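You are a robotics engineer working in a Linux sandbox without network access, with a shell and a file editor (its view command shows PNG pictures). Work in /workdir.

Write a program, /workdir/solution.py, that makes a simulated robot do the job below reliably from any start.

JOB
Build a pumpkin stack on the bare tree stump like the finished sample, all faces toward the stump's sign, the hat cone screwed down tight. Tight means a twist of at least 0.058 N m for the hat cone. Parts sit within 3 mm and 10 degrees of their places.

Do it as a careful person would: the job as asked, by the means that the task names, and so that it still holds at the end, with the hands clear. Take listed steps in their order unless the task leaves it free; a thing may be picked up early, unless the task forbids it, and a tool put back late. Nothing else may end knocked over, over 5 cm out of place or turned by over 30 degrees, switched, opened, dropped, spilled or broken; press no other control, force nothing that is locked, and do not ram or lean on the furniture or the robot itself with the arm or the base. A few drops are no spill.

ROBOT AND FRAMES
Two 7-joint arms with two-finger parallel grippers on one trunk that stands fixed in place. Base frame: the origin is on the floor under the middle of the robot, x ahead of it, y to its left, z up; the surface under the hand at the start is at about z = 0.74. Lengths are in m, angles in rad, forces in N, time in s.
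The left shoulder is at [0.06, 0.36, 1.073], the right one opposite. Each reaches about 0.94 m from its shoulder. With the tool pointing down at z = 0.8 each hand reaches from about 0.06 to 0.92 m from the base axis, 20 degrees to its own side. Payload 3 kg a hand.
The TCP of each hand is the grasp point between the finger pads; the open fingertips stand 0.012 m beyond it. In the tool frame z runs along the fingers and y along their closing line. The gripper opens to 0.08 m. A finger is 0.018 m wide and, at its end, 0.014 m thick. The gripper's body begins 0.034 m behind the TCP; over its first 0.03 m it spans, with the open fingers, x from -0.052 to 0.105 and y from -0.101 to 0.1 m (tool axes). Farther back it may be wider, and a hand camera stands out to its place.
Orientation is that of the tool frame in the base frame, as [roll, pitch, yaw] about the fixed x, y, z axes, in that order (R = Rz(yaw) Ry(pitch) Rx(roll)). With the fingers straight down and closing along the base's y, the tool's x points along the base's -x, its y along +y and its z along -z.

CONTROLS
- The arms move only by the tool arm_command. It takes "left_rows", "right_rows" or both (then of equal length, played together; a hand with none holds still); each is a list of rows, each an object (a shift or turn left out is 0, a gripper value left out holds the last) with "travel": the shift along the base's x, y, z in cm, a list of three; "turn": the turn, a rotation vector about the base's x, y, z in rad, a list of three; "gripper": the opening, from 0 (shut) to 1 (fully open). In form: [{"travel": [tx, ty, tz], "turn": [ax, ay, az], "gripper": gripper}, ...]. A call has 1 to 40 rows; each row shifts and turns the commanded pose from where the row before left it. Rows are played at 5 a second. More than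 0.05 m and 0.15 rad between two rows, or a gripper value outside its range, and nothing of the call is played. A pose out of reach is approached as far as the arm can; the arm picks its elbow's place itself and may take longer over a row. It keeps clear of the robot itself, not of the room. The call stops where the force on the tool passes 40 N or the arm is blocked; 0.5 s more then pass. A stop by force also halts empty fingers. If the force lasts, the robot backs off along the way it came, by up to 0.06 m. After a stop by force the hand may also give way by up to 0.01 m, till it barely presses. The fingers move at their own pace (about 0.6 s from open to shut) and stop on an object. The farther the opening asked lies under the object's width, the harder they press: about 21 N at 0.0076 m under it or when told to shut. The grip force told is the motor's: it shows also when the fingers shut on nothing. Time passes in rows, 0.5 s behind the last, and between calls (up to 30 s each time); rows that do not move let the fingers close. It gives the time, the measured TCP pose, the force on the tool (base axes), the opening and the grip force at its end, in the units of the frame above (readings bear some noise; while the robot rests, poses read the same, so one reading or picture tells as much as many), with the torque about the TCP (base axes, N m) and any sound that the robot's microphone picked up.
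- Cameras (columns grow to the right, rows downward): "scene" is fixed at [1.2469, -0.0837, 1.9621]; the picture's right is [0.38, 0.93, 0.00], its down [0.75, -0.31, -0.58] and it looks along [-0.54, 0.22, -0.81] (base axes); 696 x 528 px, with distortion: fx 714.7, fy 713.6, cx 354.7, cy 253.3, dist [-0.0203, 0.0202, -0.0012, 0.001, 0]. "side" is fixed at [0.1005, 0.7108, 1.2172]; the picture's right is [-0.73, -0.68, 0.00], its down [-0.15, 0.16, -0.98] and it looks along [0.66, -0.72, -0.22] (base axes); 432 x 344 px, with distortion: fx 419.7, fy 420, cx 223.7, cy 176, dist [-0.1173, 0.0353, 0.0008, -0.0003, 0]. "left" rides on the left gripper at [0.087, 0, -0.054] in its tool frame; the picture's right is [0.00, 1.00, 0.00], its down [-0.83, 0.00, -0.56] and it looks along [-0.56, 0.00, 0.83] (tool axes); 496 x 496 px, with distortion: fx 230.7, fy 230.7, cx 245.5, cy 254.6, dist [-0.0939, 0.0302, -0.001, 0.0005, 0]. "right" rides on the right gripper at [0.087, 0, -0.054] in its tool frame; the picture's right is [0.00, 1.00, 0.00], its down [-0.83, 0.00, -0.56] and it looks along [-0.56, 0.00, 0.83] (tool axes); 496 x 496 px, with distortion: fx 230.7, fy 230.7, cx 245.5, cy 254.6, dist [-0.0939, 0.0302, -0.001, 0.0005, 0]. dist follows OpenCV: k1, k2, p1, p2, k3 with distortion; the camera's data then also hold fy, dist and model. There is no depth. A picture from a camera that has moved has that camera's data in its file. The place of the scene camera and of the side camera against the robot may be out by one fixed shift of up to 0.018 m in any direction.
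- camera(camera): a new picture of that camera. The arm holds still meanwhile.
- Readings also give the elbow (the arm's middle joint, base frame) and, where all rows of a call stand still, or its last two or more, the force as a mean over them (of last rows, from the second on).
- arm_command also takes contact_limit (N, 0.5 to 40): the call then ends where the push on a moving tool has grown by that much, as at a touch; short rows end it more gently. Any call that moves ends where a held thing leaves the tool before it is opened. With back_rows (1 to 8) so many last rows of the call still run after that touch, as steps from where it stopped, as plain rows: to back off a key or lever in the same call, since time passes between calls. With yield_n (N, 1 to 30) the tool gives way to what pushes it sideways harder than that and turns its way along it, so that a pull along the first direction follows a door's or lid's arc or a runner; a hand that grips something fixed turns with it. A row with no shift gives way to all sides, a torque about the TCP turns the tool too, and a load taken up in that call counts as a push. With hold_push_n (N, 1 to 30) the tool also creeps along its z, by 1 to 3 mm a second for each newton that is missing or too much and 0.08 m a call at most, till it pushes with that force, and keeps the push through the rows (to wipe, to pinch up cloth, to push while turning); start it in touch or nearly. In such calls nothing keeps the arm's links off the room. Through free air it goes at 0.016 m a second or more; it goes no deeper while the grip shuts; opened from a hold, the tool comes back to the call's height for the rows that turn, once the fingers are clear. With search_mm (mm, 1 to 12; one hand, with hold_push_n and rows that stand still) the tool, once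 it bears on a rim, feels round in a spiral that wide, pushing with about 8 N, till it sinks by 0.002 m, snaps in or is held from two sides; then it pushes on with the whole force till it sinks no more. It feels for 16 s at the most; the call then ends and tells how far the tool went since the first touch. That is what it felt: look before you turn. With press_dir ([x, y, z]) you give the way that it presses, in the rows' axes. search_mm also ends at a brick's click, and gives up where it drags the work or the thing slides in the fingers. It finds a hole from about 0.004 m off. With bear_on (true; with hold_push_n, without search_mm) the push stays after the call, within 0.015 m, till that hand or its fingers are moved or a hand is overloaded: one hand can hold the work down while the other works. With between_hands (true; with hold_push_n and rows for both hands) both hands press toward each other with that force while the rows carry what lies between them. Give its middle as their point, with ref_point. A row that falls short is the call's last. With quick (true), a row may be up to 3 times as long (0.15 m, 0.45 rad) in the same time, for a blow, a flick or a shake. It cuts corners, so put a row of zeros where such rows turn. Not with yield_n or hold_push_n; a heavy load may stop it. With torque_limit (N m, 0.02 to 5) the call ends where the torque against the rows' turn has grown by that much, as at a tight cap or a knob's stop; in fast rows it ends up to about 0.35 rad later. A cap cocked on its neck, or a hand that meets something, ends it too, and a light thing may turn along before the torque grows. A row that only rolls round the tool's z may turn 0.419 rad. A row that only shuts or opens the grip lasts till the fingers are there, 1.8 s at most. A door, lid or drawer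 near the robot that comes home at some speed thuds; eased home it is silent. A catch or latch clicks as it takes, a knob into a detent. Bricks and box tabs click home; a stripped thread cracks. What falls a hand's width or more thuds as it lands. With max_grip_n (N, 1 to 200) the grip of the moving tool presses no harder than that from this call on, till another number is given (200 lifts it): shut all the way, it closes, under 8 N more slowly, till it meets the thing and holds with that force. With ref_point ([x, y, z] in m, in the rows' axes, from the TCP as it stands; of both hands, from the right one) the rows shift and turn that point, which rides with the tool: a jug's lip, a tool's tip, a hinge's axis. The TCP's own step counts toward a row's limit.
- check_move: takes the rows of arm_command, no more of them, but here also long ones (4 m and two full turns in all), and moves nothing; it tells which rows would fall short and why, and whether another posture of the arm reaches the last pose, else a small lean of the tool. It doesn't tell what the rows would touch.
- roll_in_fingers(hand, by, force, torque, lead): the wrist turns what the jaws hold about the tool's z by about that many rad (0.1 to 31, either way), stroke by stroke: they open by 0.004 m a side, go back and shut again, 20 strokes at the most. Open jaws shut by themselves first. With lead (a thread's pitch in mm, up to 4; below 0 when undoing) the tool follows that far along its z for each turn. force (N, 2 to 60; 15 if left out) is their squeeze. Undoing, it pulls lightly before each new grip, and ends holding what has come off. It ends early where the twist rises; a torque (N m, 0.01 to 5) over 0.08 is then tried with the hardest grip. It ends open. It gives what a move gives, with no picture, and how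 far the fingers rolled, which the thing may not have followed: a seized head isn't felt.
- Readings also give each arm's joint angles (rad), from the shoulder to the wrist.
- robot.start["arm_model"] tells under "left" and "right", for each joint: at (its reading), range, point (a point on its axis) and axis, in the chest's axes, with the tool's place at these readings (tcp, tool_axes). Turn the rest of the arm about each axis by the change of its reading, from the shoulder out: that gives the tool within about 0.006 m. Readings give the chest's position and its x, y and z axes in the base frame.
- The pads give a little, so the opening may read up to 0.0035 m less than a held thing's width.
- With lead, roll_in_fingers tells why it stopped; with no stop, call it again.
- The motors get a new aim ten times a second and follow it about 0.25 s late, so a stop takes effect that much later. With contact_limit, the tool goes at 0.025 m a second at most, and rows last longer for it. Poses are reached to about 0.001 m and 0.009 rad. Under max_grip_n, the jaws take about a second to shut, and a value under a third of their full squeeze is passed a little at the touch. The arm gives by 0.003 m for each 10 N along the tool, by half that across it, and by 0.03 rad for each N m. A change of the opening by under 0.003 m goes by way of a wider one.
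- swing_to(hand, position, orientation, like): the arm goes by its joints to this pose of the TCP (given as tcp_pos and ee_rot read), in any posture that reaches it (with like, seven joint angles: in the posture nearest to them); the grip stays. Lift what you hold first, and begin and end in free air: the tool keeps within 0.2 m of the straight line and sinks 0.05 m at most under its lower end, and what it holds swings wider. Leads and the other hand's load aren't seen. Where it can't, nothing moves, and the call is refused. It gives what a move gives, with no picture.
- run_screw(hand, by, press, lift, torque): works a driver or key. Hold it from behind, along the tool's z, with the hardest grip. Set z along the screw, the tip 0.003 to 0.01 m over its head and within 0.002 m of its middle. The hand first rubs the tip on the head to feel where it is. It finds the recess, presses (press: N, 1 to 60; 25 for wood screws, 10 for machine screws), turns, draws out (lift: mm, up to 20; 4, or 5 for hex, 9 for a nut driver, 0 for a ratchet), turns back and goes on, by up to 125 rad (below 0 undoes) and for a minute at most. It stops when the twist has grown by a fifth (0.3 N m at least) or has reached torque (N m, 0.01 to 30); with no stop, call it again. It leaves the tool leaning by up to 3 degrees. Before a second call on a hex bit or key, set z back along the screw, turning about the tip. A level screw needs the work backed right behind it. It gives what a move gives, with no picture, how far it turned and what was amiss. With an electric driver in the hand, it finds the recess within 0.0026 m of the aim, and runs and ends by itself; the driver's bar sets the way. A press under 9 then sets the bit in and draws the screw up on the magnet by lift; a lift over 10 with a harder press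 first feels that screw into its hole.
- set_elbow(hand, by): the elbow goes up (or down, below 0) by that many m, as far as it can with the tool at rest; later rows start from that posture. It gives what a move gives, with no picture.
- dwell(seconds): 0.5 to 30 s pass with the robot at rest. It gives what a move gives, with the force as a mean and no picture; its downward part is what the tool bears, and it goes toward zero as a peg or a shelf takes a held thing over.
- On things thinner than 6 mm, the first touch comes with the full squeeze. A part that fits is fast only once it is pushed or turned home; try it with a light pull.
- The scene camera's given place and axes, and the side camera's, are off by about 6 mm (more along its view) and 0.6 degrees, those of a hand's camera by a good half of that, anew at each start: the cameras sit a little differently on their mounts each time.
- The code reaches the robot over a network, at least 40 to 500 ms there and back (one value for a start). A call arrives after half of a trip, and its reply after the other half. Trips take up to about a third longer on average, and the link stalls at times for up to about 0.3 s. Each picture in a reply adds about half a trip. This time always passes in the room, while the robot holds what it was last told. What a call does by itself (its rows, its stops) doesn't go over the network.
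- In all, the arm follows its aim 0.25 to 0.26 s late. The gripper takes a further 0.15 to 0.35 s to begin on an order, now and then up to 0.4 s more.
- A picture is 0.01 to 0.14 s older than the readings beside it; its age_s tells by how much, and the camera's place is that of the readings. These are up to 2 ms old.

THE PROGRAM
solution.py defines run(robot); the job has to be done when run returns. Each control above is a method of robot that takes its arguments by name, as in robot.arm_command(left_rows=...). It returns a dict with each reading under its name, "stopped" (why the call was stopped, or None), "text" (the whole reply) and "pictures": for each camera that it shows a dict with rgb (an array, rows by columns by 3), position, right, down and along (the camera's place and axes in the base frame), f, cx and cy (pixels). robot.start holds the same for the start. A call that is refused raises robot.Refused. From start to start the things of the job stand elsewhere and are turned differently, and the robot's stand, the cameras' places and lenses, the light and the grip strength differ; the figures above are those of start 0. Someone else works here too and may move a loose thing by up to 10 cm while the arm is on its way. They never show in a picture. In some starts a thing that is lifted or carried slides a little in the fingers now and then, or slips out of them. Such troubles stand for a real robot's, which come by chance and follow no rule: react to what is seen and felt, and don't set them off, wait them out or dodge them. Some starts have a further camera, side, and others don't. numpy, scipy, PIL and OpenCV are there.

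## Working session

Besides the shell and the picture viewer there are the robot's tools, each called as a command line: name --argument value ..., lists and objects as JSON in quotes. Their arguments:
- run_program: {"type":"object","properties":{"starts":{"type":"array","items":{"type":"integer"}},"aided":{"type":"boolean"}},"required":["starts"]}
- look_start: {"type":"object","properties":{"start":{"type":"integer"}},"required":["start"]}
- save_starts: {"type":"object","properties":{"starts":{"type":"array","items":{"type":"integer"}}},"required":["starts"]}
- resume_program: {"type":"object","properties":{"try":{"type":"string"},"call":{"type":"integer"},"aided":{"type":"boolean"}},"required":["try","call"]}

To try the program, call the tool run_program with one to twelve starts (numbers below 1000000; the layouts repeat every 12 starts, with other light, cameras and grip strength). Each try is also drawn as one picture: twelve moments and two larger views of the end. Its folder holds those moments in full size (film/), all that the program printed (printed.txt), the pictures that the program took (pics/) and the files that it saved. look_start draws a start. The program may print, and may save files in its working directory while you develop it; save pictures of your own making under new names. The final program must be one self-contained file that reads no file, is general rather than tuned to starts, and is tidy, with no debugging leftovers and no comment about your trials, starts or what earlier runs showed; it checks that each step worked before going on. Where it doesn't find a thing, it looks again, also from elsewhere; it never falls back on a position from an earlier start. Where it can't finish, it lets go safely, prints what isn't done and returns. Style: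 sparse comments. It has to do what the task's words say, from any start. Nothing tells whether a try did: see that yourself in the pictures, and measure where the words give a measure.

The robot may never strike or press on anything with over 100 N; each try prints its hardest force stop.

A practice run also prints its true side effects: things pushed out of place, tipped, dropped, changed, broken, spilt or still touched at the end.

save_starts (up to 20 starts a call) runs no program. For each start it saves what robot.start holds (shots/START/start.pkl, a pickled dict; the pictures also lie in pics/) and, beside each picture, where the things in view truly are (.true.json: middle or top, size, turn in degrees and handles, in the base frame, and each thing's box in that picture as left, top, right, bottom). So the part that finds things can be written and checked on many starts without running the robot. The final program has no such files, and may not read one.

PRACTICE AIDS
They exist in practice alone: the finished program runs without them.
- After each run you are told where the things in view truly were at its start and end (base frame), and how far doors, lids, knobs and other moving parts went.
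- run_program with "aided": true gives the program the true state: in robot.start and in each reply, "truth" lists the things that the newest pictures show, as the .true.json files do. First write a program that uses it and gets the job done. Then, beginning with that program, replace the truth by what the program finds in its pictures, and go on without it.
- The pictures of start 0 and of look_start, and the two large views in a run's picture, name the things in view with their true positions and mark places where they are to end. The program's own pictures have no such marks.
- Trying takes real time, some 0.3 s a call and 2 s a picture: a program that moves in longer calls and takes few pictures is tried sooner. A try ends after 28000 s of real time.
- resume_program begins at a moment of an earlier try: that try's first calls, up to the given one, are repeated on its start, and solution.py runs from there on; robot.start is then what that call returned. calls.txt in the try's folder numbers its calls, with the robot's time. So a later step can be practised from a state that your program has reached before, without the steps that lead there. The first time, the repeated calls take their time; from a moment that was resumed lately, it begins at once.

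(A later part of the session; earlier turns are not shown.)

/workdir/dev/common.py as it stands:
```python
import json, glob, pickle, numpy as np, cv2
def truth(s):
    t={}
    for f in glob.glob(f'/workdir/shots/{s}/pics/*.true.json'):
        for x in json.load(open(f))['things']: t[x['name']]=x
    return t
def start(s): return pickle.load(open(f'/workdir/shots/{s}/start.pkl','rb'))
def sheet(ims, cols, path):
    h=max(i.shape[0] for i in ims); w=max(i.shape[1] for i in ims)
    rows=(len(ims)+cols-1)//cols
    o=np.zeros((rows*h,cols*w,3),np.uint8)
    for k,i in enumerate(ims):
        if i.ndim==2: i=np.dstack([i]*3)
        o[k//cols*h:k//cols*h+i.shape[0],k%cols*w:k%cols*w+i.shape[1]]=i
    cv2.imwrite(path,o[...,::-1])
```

View /workdir/dev/a.png

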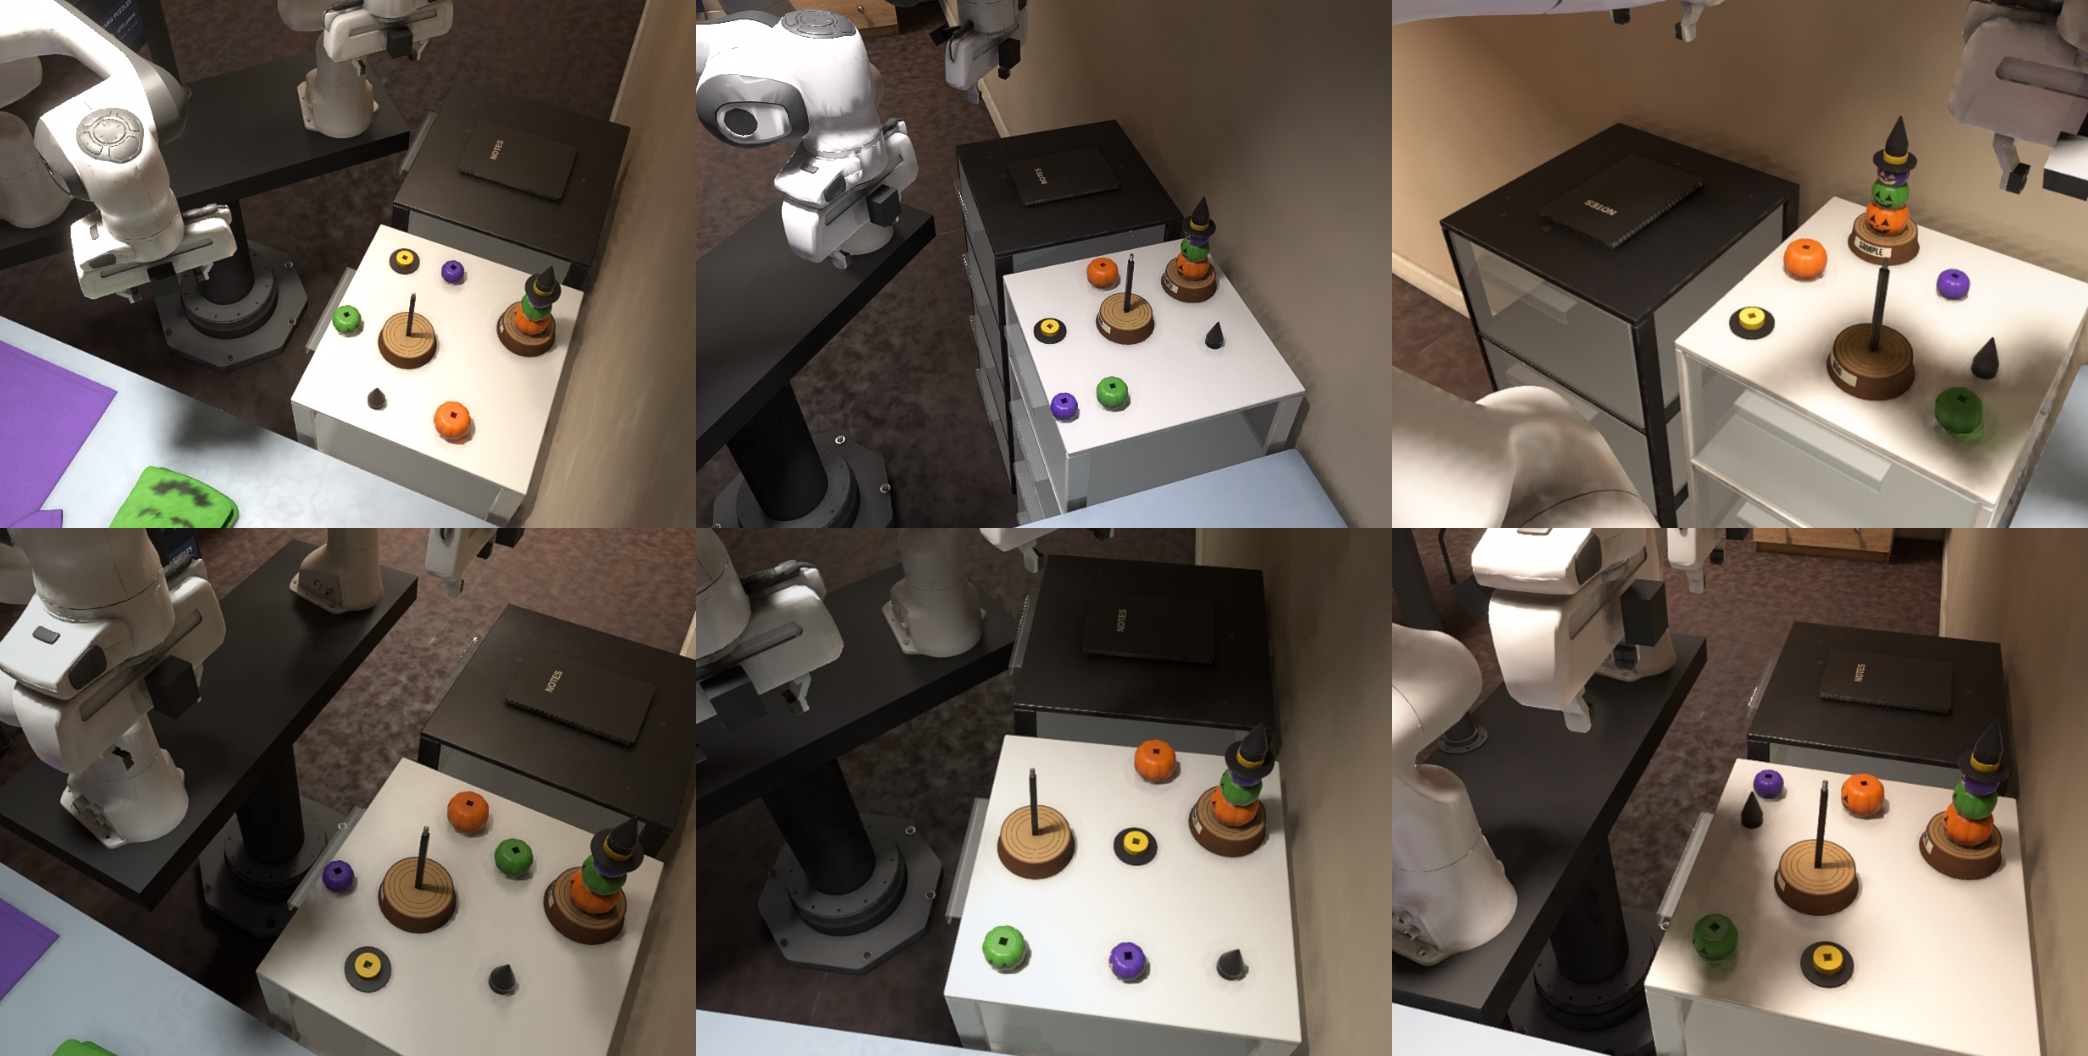

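View /workdir/dev/b.png

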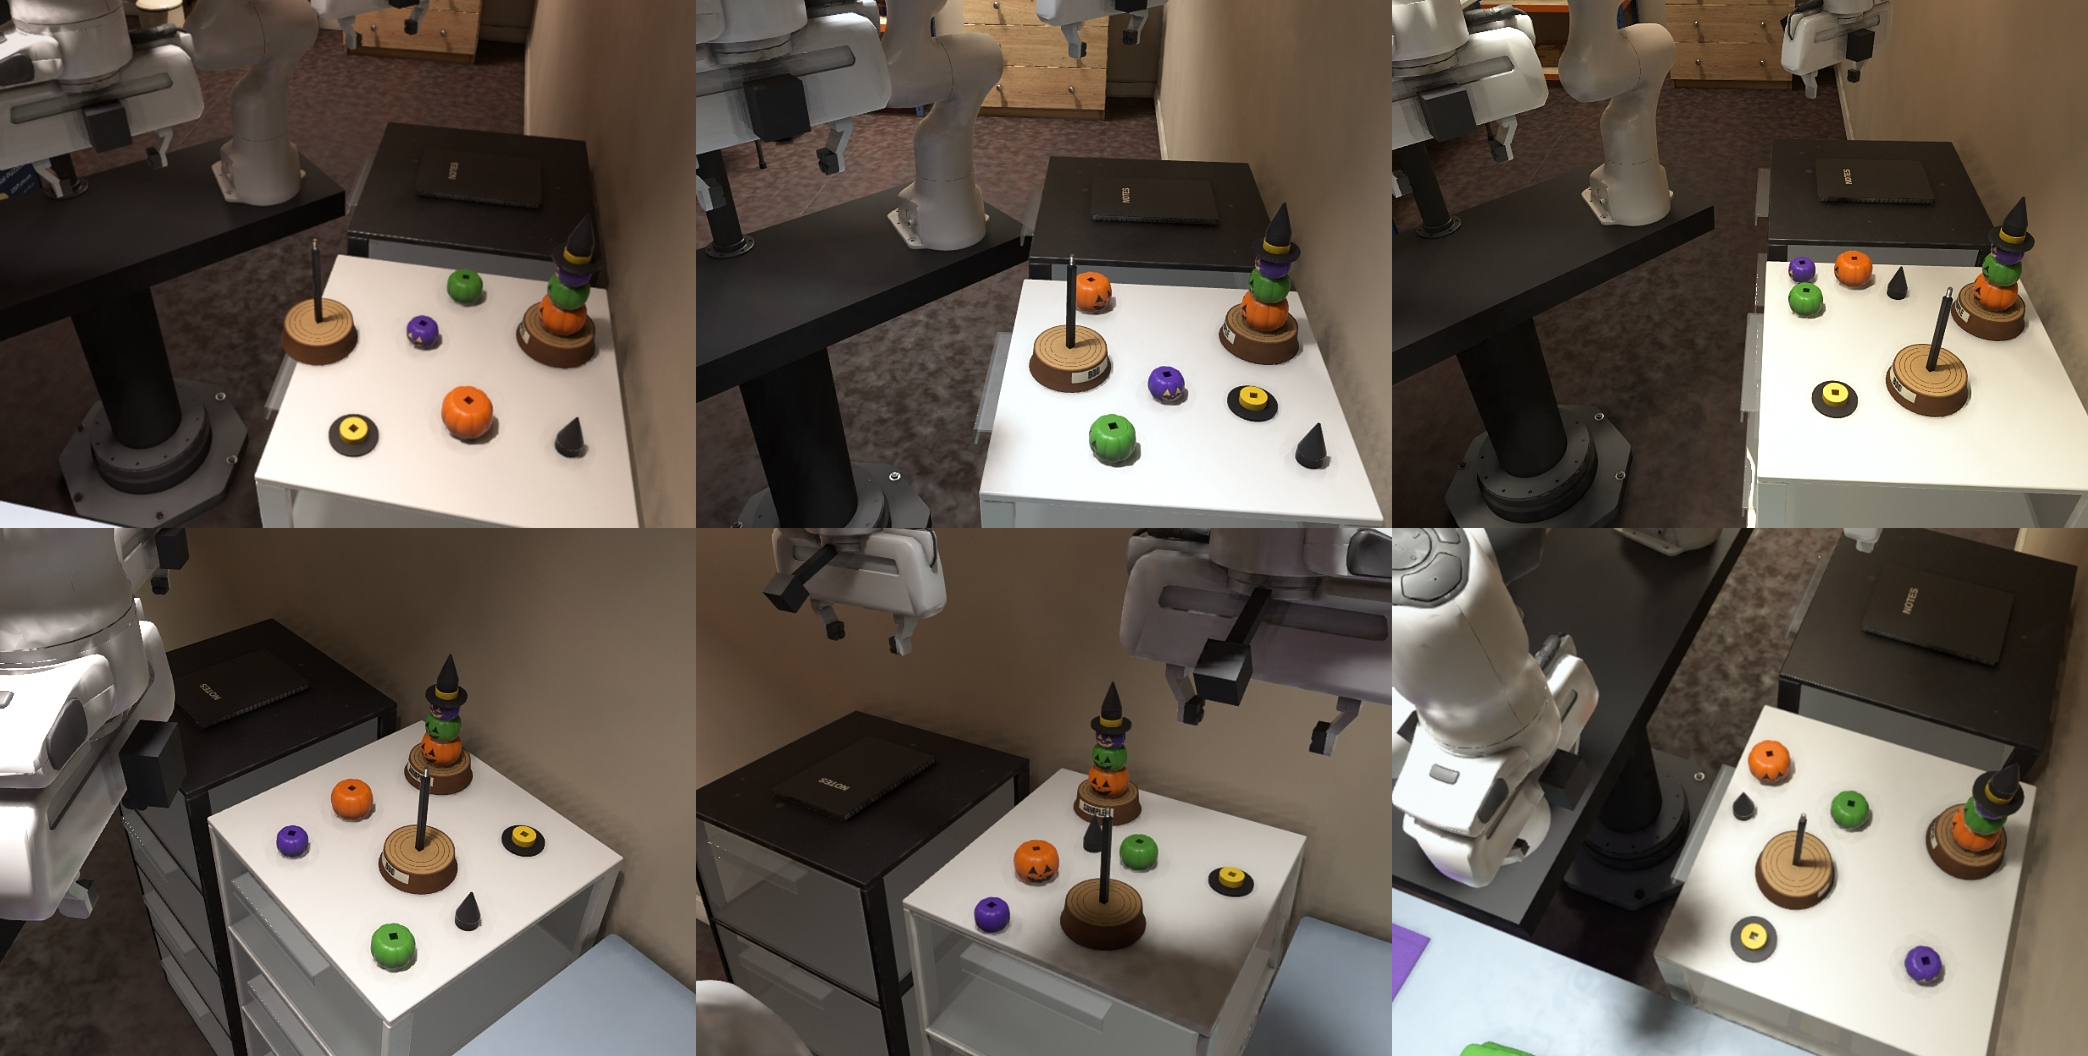

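```bash
cd /workdir; cat > solution.py <<'E'
import numpy as np, pickle
from scipy.spatial.transform import Rotation as Rot
def run(robot):
    T={t['name']:t for t in robot.start['truth']} if isinstance(robot.start['truth'],list) else {t['name']:t for t in robot.start['truth']['things']}
    print(T)
    H='right'; S=[robot.start]; log=[]
    def pose():
        return np.array(S[0][H+'_tcp_pos']),Rot.from_euler('xyz',S[0][H+'_ee_rot'])
    def ori(az,tilt=0):
        # az: direction of tool x (camera side)
        return Rot.from_euler('z',az)*Rot.from_euler('y',-tilt)*Rot.from_euler('x',np.pi)
    def go(p,R,g=None,**k):
        p0,R0=pose(); d=np.array(p)-p0; w=(R*R0.inv()).as_rotvec()
        n=int(max(1,np.ceil(np.linalg.norm(d)/0.04),np.ceil(np.linalg.norm(w)/0.14)))
        rows=[dict(travel=list(d/n*100),turn=list(w/n)) for _ in range(n)]
        if g is not None: rows[0]['gripper']=g
        S[0]=robot.arm_command(**{H+'_rows':rows},**k)
        print('go',np.round(p,4),'->',S[0][H+'_tcp_pos'],np.round((R*pose()[1].inv()).as_rotvec(),4),S[0]['stopped'],S[0]['clock'],list(S[0]['pictures']),S[0][H+'_joint angles'])
    def pic(tag):
        r=robot.camera(camera=H); log.append((tag,r)); print(tag,r['text'] if len(log)<2 else r.get(H+'_tcp_pos'))
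    st=np.array(T['bare tree stump']['centre'])
    for az in (np.pi,np.pi*1.5,np.pi,np.pi/2,0.1):
        go([st[0],st[1],1.09],ori(az)); pic('post')
        if len(log)==1: print(S[0]['text'])
    go([st[0],st[1],1.09],ori(np.pi/2)); go([st[0],st[1],1.09],ori(np.pi))
    go([st[0]+0.07,st[1],1.06],ori(np.pi)); pic('posttop')
    go([st[0],st[1],1.04],ori(np.pi)); pic('postnear')
    go([st[0],st[1],1.09],ori(np.pi))
    go([st[0]-0.08,st[1],1.09],ori(np.pi))
    go([st[0]-0.07,st[1],0.98],ori(np.pi)); pic('stump')
    go([st[0]-0.08,st[1],1.09],ori(np.pi))
    for n in ('large pumpkin head','small pumpkin head'):
        c=np.array(T[n]['centre'])
        go([c[0],c[1],1.09],ori(np.pi)); pic(n)
        go([c[0],c[1],0.96],ori(np.pi)); pic(n)
        go([c[0],c[1],c[2]],ori(np.pi)); pic(n)
        S[0]=robot.arm_command(**{H+'_rows':[dict(gripper=0)]}); print(S[0]['text'])
        pic(n)
        go([c[0],c[1],c[2]+0.03],ori(np.pi)); pic(n)
        print(robot.dwell(seconds=2)['text'])
        go([c[0],c[1],c[2]],ori(np.pi))
        S[0]=robot.arm_command(**{H+'_rows':[dict(gripper=1)]})
        go([c[0],c[1],1.09],ori(np.pi))
    c=np.array(T['hat cone']['centre'])
    go([c[0],c[1],1.09],ori(np.pi*1.25)); pic('cone')
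    go([c[0],c[1],0.96],ori(np.pi*1.25)); pic('cone')
    go([c[0],c[1],0.905],ori(np.pi*1.25),contact_limit=5); pic('cone')
    go([c[0],c[1],1.09],ori(np.pi*1.25))
    c=np.array(T['hat brim']['centre'])
    go([c[0],c[1],1.09],ori(np.pi*1.45)); pic('brim')
    go([c[0],c[1],0.95],ori(np.pi*1.45)); pic('brim')
    go([c[0],c[1],0.90],ori(np.pi*1.45)); pic('brim')
    go([c[0],c[1],0.885],ori(np.pi*1.45),contact_limit=3); pic('brim');print(S[0]['text'])
    go([c[0],c[1],1.09],ori(np.pi*1.45))
    S[0]=robot.arm_command(**{H+'_rows':[dict(gripper=0)]}); pic('shut')
    print(robot.check_move(right_rows=[dict(travel=[20,0,0]),dict(travel=[20,0,0])]))
    pickle.dump(log,open('log.pkl','wb'))
E
```

```text
(no output)
```

run_program --starts '[3]' --aided true

```text
start 3: the program ran to its end; ended at 76 s after 68 calls; force stops 0; side effects: none; picture: runs/002_start3/film.png
truly, at the start (base frame, m): bare tree stump middle [0.565, -0.363, 0.959], turned -82.0 degrees; large pumpkin head middle [0.572, -0.22, 0.9], turned -88.0 degrees; middle pumpkin head middle [0.652, -0.257, 0.897], turned 139.0 degrees; small pumpkin head middle [0.466, -0.392, 0.894], turned -125.0 degrees; hat brim middle [0.556, -0.477, 0.887], turned -175.0 degrees; hat cone middle [0.7, -0.415, 0.905], turned -19.0 degrees; notebook middle [0.635, 0.1, 0.886], turned 90.0 degrees; finished sample stack middle [0.755, -0.275, 0.979], turned -90.0 degrees
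truly, at the end (base frame, m): bare tree stump middle [0.565, -0.363, 0.959], turned -82.0 degrees; large pumpkin head middle [0.57, -0.219, 0.9], turned -88.0 degrees; middle pumpkin head middle [0.652, -0.257, 0.897], turned 139.0 degrees; small pumpkin head middle [0.477, -0.295, 0.894], turned -130.0 degrees; hat brim middle [0.556, -0.477, 0.887], turned -175.0 degrees; hat cone middle [0.7, -0.415, 0.905], turned -19.0 degrees; finished sample stack middle [0.755, -0.275, 0.979], turned -90.0 degrees; notebook middle [0.635, 0.1, 0.886], turned 90.0 degrees; top white drawer tower drawer middle [0.627, -0.35, 0.729], slid to 0.0 (shut 0.0, open 0.304)
truly, parts that move: top white drawer tower drawer slides from 0 (shut) to 304 (open) mm: 0 at the start, 0 to 0 on the way, 0 at the end; top drawer slides from 0 (shut) to 304 (open) mm: 0 at the start, 0 to 0 on the way, 0 at the end; second white drawer tower drawer slides from 0 (shut) to 304 (open) mm: 0 at the start, 0 to 0 on the way, 0 at the end
 0.2672, 1.3754]
right_tcp_pos: [0.5553, -0.4775, 0.8923]
right_ee_rot: [-3.142, 0.0, -1.73]
right_force: [-0.6, -0.8, 0.1]
right_moment: [0.0, 0.05, 0.02]
right_width: 0.0795
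right_grasp_force: 0.1
right_joint angles: [1.501, -1.426, -1.557, 2.248, -1.449, 1.492, -0.808]
right_elbow: [0.1187, -0.6784, 1.1198]
right joints allow a turn about the tool's z of: [3.491, -2.793]
chest position: [0.0, 0.0, 1.0729]
chest axes: [[1.0, 0.0, 0.0], [0.0, 1.0, 0.0], [0.0, 0.0, 1.0]]
stopped in row 1 (right hand): the force on the tool changed by as much as was asked; the commanded pose now lies on the row's line, as far along as the tool got
go [ 0.556 -0.477  1.09 ] -> [0.5564, -0.4752, 1.0914] [-0.0017  0.0019  0.0021] None 74.4 [] [1.538, -1.274, -1.187, 2.063, -1.122, 1.747, -0.853]
shut None
{'stopped': None, 'text': 'right hand would fall short: row 2 (row 2: the arm is stretched; short by 0.136 m and 0.0 rad; no clear posture reaches the last pose from here)', 'right hand would fall short': 'row 2 (row 2: the arm is stretched; short by 0.136 m and 0.0 rad; no clear posture reaches the last pose from here)', 'truth': [{'name': 'bare tree stump', 'centre': [0.565, -0.363, 0.959], 'size': [0.1, 0.1, 0.158], 'yaw': -82.0, 'tilt': 0, 'foot_top_z': [0.88, 1.038]}, {'name': 'large pumpkin head', 'centre': [0.57, -0.219, 0.9], 'size': [0.055, 0.055, 0.04], 'yaw': -88.0, 'tilt': 0, 'foot_top_z': [0.88, 0.92]}, {'name': 'middle pumpkin head', 'centre': [0.652, -0.257, 0.897], 'size': [0.048, 0.048, 0.034], 'yaw': 139.0, 'tilt': 0, 'foot_top_z': [0.88, 0.914]}, {'name': 'small pumpkin head', 'centre': [0.477, -0.295, 0.894], 'size': [0.04, 0.04, 0.029], 'yaw': -130.0, 'tilt': 0, 'foot_top_z': [0.88, 0.909]}, {'name': 'hat brim', 'centre': [0.556, -0.477, 0.887], 'size': [0.056, 0.056, 0.014], 'yaw': -175.0, 'tilt': 0, 'foot_top_z': [0.88, 0.894]}, {'name': 'hat cone', 'centre': [0.7, -0.415, 0.905], 'size': [0.029, 0.029, 0.05], 'yaw': -19.0, 'tilt': 0, 'foot_top_z':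 [0.88, 0.93]}, {'name': 'finished sample stack', 'centre': [0.755, -0.275, 0.979], 'size': [0.1, 0.1, 0.197], 'yaw': -90.0, 'tilt': 0, 'foot_top_z': [0.88, 1.077]}, {'name': 'notebook', 'centre': [0.635, 0.1, 0.886], 'size': [0.155, 0.21, 0.013], 'yaw': 90.0, 'tilt': 0, 'foot_top_z': [0.88, 0.893]}, {'name': 'top white drawer tower drawer', 'centre': [0.627, -0.35, 0.729], 'handles': [[0.417, -0.35, 0.845]], 'moves': 'slides', 'axis': [-1.0, 0.0, 0.0], 'now': 0.0, 'shut_open': [0.0, 0.304]}], 'pictures': {}}
```

```bash
cd /workdir; ls runs/002_start3 runs/002_start3/pics | head -40; cut -c1-250 runs/002_start3/printed.txt | grep -v '^left\|^chest'; cd dev; python -c "
from common import *
L=pickle.load(open('../runs/002_start3/log.pkl','rb'))
ims=[r['pictures']['right']['rgb'] for t,r in L]
print(len(ims), L[0][1].keys())
sheet(ims[:8],4,'a.png');sheet(ims[8:18],5,'b.png');sheet(ims[18:],4,'c.png')
"
```

```text
runs/002_start3:
calls.txt
film
film.png
log.pkl
pics
printed.txt
solution.py

runs/002_start3/pics:
000_left.json
000_left.png
000_right.json
000_right.png
000_scene.json
000_scene.png
000_side.json
000_side.png
002_right.json
002_right.png
005_right.json
005_right.png
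007_right.json
007_right.png
010_right.json
010_right.png
012_right.json
012_right.png
017_right.json
017_right.png
020_right.json
020_right.png
024_right.json
024_right.png
028_right.json
028_right.png
030_right.json
030_right.png
032_right.json
032_right.png
{'bare tree stump': {'name': 'bare tree stump', 'centre': [0.565, -0.363, 0.959], 'size': [0.1, 0.1, 0.158], 'yaw': -82.0, 'tilt': 0, 'foot_top_z': [0.88, 1.038]}, 'large pumpkin head': {'name': 'large pumpkin head', 'centre': [0.572, -0.22, 0.9], 's
go [ 0.565 -0.363  1.09 ] -> [0.5653, -0.3609, 1.0884] [ 0.0026 -0.003   0.0004] None 2.0 [] [-0.154, -0.138, 0.147, 2.182, 0.021, 1.101, -0.017]
post taken
clock: 2.0
right_tcp_pos: [0.5653, -0.3609, 1.0884]
right_ee_rot: [-3.139, -0.003, -3.142]
right_force: [-0.1, 0.8, 0.1]
right_moment: [0.01, -0.03, 0.02]
right_width: 0.0801
right_grasp_force: 0.1
right_joint angles: [-0.154, -0.138, 0.147, 2.182, 0.021, 1.101, -0.017]
right_elbow: [0.0995, -0.3553, 1.3983]
right joints allow a turn about the tool's z of: [2.094, -3.665]
go [ 0.565 -0.363  1.09 ] -> [0.5655, -0.3648, 1.0917] [ 0.002  -0.0036 -0.0038] None 5.2 [] [-0.052, -0.14, 0.042, 2.175, 0.005, 1.108, -1.588]
post None
go [ 0.565 -0.363  1.09 ] -> [0.5652, -0.3624, 1.0893] [-0.0016  0.002   0.0046] None 8.5 [] [-0.134, -0.141, 0.124, 2.183, 0.021, 1.098, -0.016]
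post None
go [ 0.565 -0.363  1.09 ] -> [0.565, -0.3622, 1.0913] [ 0.001  -0.0036  0.0018] None 11.7 [] [-0.222, -0.143, 0.209, 2.176, 0.031, 1.108, 1.545]
post None
go [ 0.565 -0.363  1.09 ] -> [0.5654, -0.3628, 1.0899] [-0.0024 -0.004  -0.462 ] None 14.4 [] [-1.501, -0.679, 1.272, 2.133, 0.668, 1.312, 2.07]
post None
go [ 0.565 -0.363  1.09 ] -> [0.564, -0.3627, 1.0906] [-0.      0.0036 -0.0032] None 16.8 [] [-1.367, -0.499, 1.215, 2.162, 0.501, 1.208, 1.182]
go [ 0.565 -0.363  1.09 ] -> [0.5657, -0.3631, 1.0901] [-0.0056  0.      0.0016] None 19.9 [] [-1.077, -0.269, 1.004, 2.173, 0.255, 1.129, -0.201]
go [ 0.635 -0.363  1.06 ] -> [0.6342, -0.3624, 1.0613] [ 0.0086 -0.005   0.0056] None 20.9 [] [-1.082, 0.209, 1.138, 1.972, -0.223, 1.096, 0.157]
posttop None
go [ 0.565 -0.363  1.04 ] -> [0.5661, -0.3617, 1.0388] [-0.0036  0.007  -0.0016] None 22.2 [] [-1.159, -0.209, 1.119, 2.258, 0.232, 0.981, -0.18]
postnear None
go [ 0.565 -0.363  1.09 ] -> [0.5649, -0.364, 1.0908] [-0.0006 -0.     -0.0016] None 23.3 [] [-1.133, -0.298, 1.049, 2.171, 0.283, 1.138, -0.227]
go [ 0.485 -0.363  1.09 ] -> [0.4862, -0.3632, 1.0886] [-0.0016  0.002   0.0006] None 24.3 [] [-0.949, -0.592, 0.833, 2.407, 0.461, 1.197, -0.389]
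go [ 0.495 -0.363  0.98 ] -> [0.492, -0.3628, 0.9814] [-0.0006 -0.003  -0.0016] None 25.6 [] [-1.031, -0.4, 1.028, 2.543, 0.449, 0.869, -0.346]
stump None
go [ 0.485 -0.363  1.09 ] -> [0.4853, -0.3655, 1.0887] [-0.0006 -0.     -0.0016] None 26.9 [] [-0.942, -0.586, 0.824, 2.407, 0.45, 1.196, -0.386]
go [ 0.572 -0.22   1.09 ] -> [0.5449, -0.2652, 1.0899] [-0.0006 -0.002  -0.0016] None 31.0 [] [1.173, -0.291, -0.915, 2.21, -0.255, 1.129, 0.389]
large pumpkin head None
go [ 0.572 -0.22   0.96 ] -> [0.5711, -0.2198, 0.9611] [ 0.0056 -0.003   0.0066] None 33.4 [] [2.03, -0.67, -1.67, 2.201, -0.803, 1.04, 0.827]
large pumpkin head None
go [ 0.572 -0.22   0.9  ] -> [0.5735, -0.2209, 0.9006] [ 0.0006  0.004  -0.0036] None 34.6 [] [2.149, -0.712, -1.85, 2.22, -0.908, 0.925, 0.867]
large pumpkin head None
clock: 36.5
right_tcp_pos: [0.5732, -0.2207, 0.9006]
right_ee_rot: [-3.141, 0.005, -3.14]
right_force: [0.0, -0.2, 0.3]
right_mean force: [0.09, 0.03, 0.14]
right_moment: [0.02, -0.01, 0.01]
right_width: 0.0543
right_grasp_force: 34.3
right_joint angles: [2.149, -0.71, -1.848, 2.222, -0.909, 0.923, 0.869]
right_elbow: [0.246, -0.5078, 1.2952]
right joints allow a turn about the tool's z of: [1.571, -4.712]
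large pumpkin head None
go [ 0.572 -0.22   0.93 ] -> [0.5719, -0.2205, 0.9295] [ 0.0016 -0.002  -0.0016] None 37.5 [] [2.091, -0.681, -1.765, 2.217, -0.846, 0.972, 0.84]
large pumpkin head None
clock: 40.2
right_tcp_pos: [0.5717, -0.2202, 0.9293]
right_ee_rot: [-3.14, -0.002, -3.14]
right_force: [-0.4, 0.1, -0.5]
right_mean force: [-0.04, -0.03, -0.4]
right_moment: [-0.01, -0.03, 0.0]
right_width: 0.0543
right_grasp_force: 34.4
right_joint angles: [2.091, -0.681, -1.765, 2.218, -0.846, 0.972, 0.84]
right_elbow: [0.2328, -0.5018, 1.3108]
go [ 0.572 -0.22   0.9  ] -> [0.5712, -0.2189, 0.9003] [-0.0004  0.003  -0.0004] None 41.0 [] [2.152, -0.703, -1.852, 2.227, -0.901, 0.918, 0.873]
go [ 0.572 -0.22   1.09 ] -> [0.5714, -0.22, 1.0907] [-0.0004  0.003  -0.0004] None 44.4 [] [1.963, -0.937, -1.318, 2.026, -0.901, 1.489, 0.904]
go [ 0.466 -0.392  1.09 ] -> [0.465, -0.393, 1.0901] [-0.0056 -0.002  -0.0016] None 46.2 [] [1.349, -1.21, -1.044, 2.386, -0.939, 1.635, 0.71]
small pumpkin head None
go [ 0.466 -0.392  0.96 ] -> [0.4673, -0.3939, 0.9581] [ 0.0016 -0.002  -0.0004] None 47.7 [] [1.344, -1.239, -1.344, 2.548, -1.199, 1.421, 0.761]
small pumpkin head None
go [ 0.466 -0.392  0.894] -> [0.4653, -0.3918, 0.8931] [ 0.0016 -0.003  -0.0004] None 48.9 [] [1.381, -1.237, -1.522, 2.581, -1.349, 1.319, 0.799]
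small pumpkin head None
clock: 50.7
right_tcp_pos: [0.4653, -0.3919, 0.8933]
right_ee_rot: [-3.14, -0.002, 3.14]
right_force: [-0.7, 0.2, -0.1]
right_mean force: [-0.15, 0.07, -0.18]
right_moment: [0.01, 0.01, 0.02]
right_width: 0.0
right_grasp_force: 26.8
right_joint angles: [1.379, -1.239, -1.522, 2.581, -1.351, 1.319, 0.799]
right_elbow: [0.0874, -0.6662, 1.1784]
right joints allow a turn about the tool's z of: [1.222, -4.363]
small pumpkin head None
go [ 0.466 -0.392  0.924] -> [0.4647, -0.392, 0.9236] [-0.0006  0.      0.0016] None 51.7 [] [1.356, -1.243, -1.435, 2.576, -1.279, 1.367, 0.784]
small pumpkin head None
clock: 54.4
right_tcp_pos: [0.4647, -0.3918, 0.9236]
right_ee_rot: [3.141, 0.0, 3.142]
right_force: [0.1, -0.2, -0.1]
right_mean force: [0.04, 0.05, -0.05]
right_moment: [-0.02, 0.01, -0.01]
right_width: 0.0
right_grasp_force: 26.6
right_joint angles: [1.354, -1.243, -1.435, 2.576, -1.279, 1.365, 0.784]
right_elbow: [0.0751, -0.6655, 1.1861]
go [ 0.466 -0.392  0.894] -> [0.4668, -0.39, 0.895] [-0.0006 -0.     -0.0004] None 55.2 [] [1.384, -1.229, -1.518, 2.578, -1.342, 1.311, 0.801]
go [ 0.466 -0.392  1.09 ] -> [0.4681, -0.394, 1.0894] [0.0004 0.003  0.0006] None 58.5 [] [1.353, -1.204, -1.049, 2.382, -0.948, 1.63, 0.712]
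go [ 0.7   -0.415  1.09 ] -> [0.698, -0.4123, 1.0917] [ 0.001  -0.0032 -0.0002] None 60.4 [] [2.03, -1.143, -1.426, 1.571, -1.14, 1.707, -0.265]
cone None
go [ 0.7   -0.415  0.96 ] -> [0.7006, -0.4151, 0.9596] [ 0.0025 -0.0003  0.0018] None 61.9 [] [1.993, -1.267, -1.588, 1.726, -1.276, 1.51, -0.218]
cone None
go [ 0.7   -0.415  0.905] -> [0.7, -0.4151, 0.9071] [ 0.0025 -0.0003  0.0018] None 64.9 [] [1.997, -1.323, -1.655, 1.752, -1.344, 1.447, -0.202]
cone None
go [ 0.7   -0.415  1.09 ] -> [0.7004, -0.4154, 1.0872] [-0.0075  0.0024 -0.0072] None 66.7 [] [2.025, -1.152, -1.431, 1.573, -1.143, 1.691, -0.279]
go [ 0.556 -0.477  1.09 ] -> [0.5549, -0.476, 1.0896] [ 0.0029 -0.0009  0.0001] None 68.3 [] [1.546, -1.306, -1.178, 2.066, -1.145, 1.775, -0.846]
brim None
go [ 0.556 -0.477  0.95 ] -> [0.5567, -0.4778, 0.9506] [-0.0001 -0.0006  0.0021] None 69.8 [] [1.504, -1.422, -1.426, 2.218, -1.365, 1.593, -0.815]
brim None
go [ 0.556 -0.477  0.9  ] -> [0.5559, -0.4787, 0.9] [0.0003 0.0016 0.0031] None 71.0 [] [1.499, -1.428, -1.539, 2.243, -1.438, 1.506, -0.812]
brim None
go [ 0.556 -0.477  0.885] -> [0.5553, -0.4775, 0.8923] [-0.0001 -0.0004  0.0021] stopped in row 1 (right hand): the force on the tool changed by as much as was asked; the commanded pose now lies on the row's line, as far along as the tool got 72.5 []
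brim None
clock: 72.5
right_tcp_pos: [0.5553, -0.4775, 0.8923]
right_ee_rot: [-3.142, 0.0, -1.73]
right_force: [-0.6, -0.8, 0.1]
right_moment: [0.0, 0.05, 0.02]
right_width: 0.0795
right_grasp_force: 0.1
right_joint angles: [1.501, -1.426, -1.557, 2.248, -1.449, 1.492, -0.808]
right_elbow: [0.1187, -0.6784, 1.1198]
right joints allow a turn about the tool's z of: [3.491, -2.793]
stopped in row 1 (right hand): the force on the tool changed by as much as was asked; the commanded pose now lies on the row's line, as far along as the tool got
go [ 0.556 -0.477  1.09 ] -> [0.5564, -0.4752, 1.0914] [-0.0017  0.0019  0.0021] None 74.4 [] [1.538, -1.274, -1.187, 2.063, -1.122, 1.747, -0.853]
shut None
{'stopped': None, 'text': 'right hand would fall short: row 2 (row 2: the arm is stretched; short by 0.136 m and 0.0 rad; no clear posture reaches the last pose from here)', 'right hand would fall short': 'row 2 (row 2: the arm is stretched; short by
26 dict_keys(['stopped', 'text', 'taken', 'truth', 'pictures'])
```

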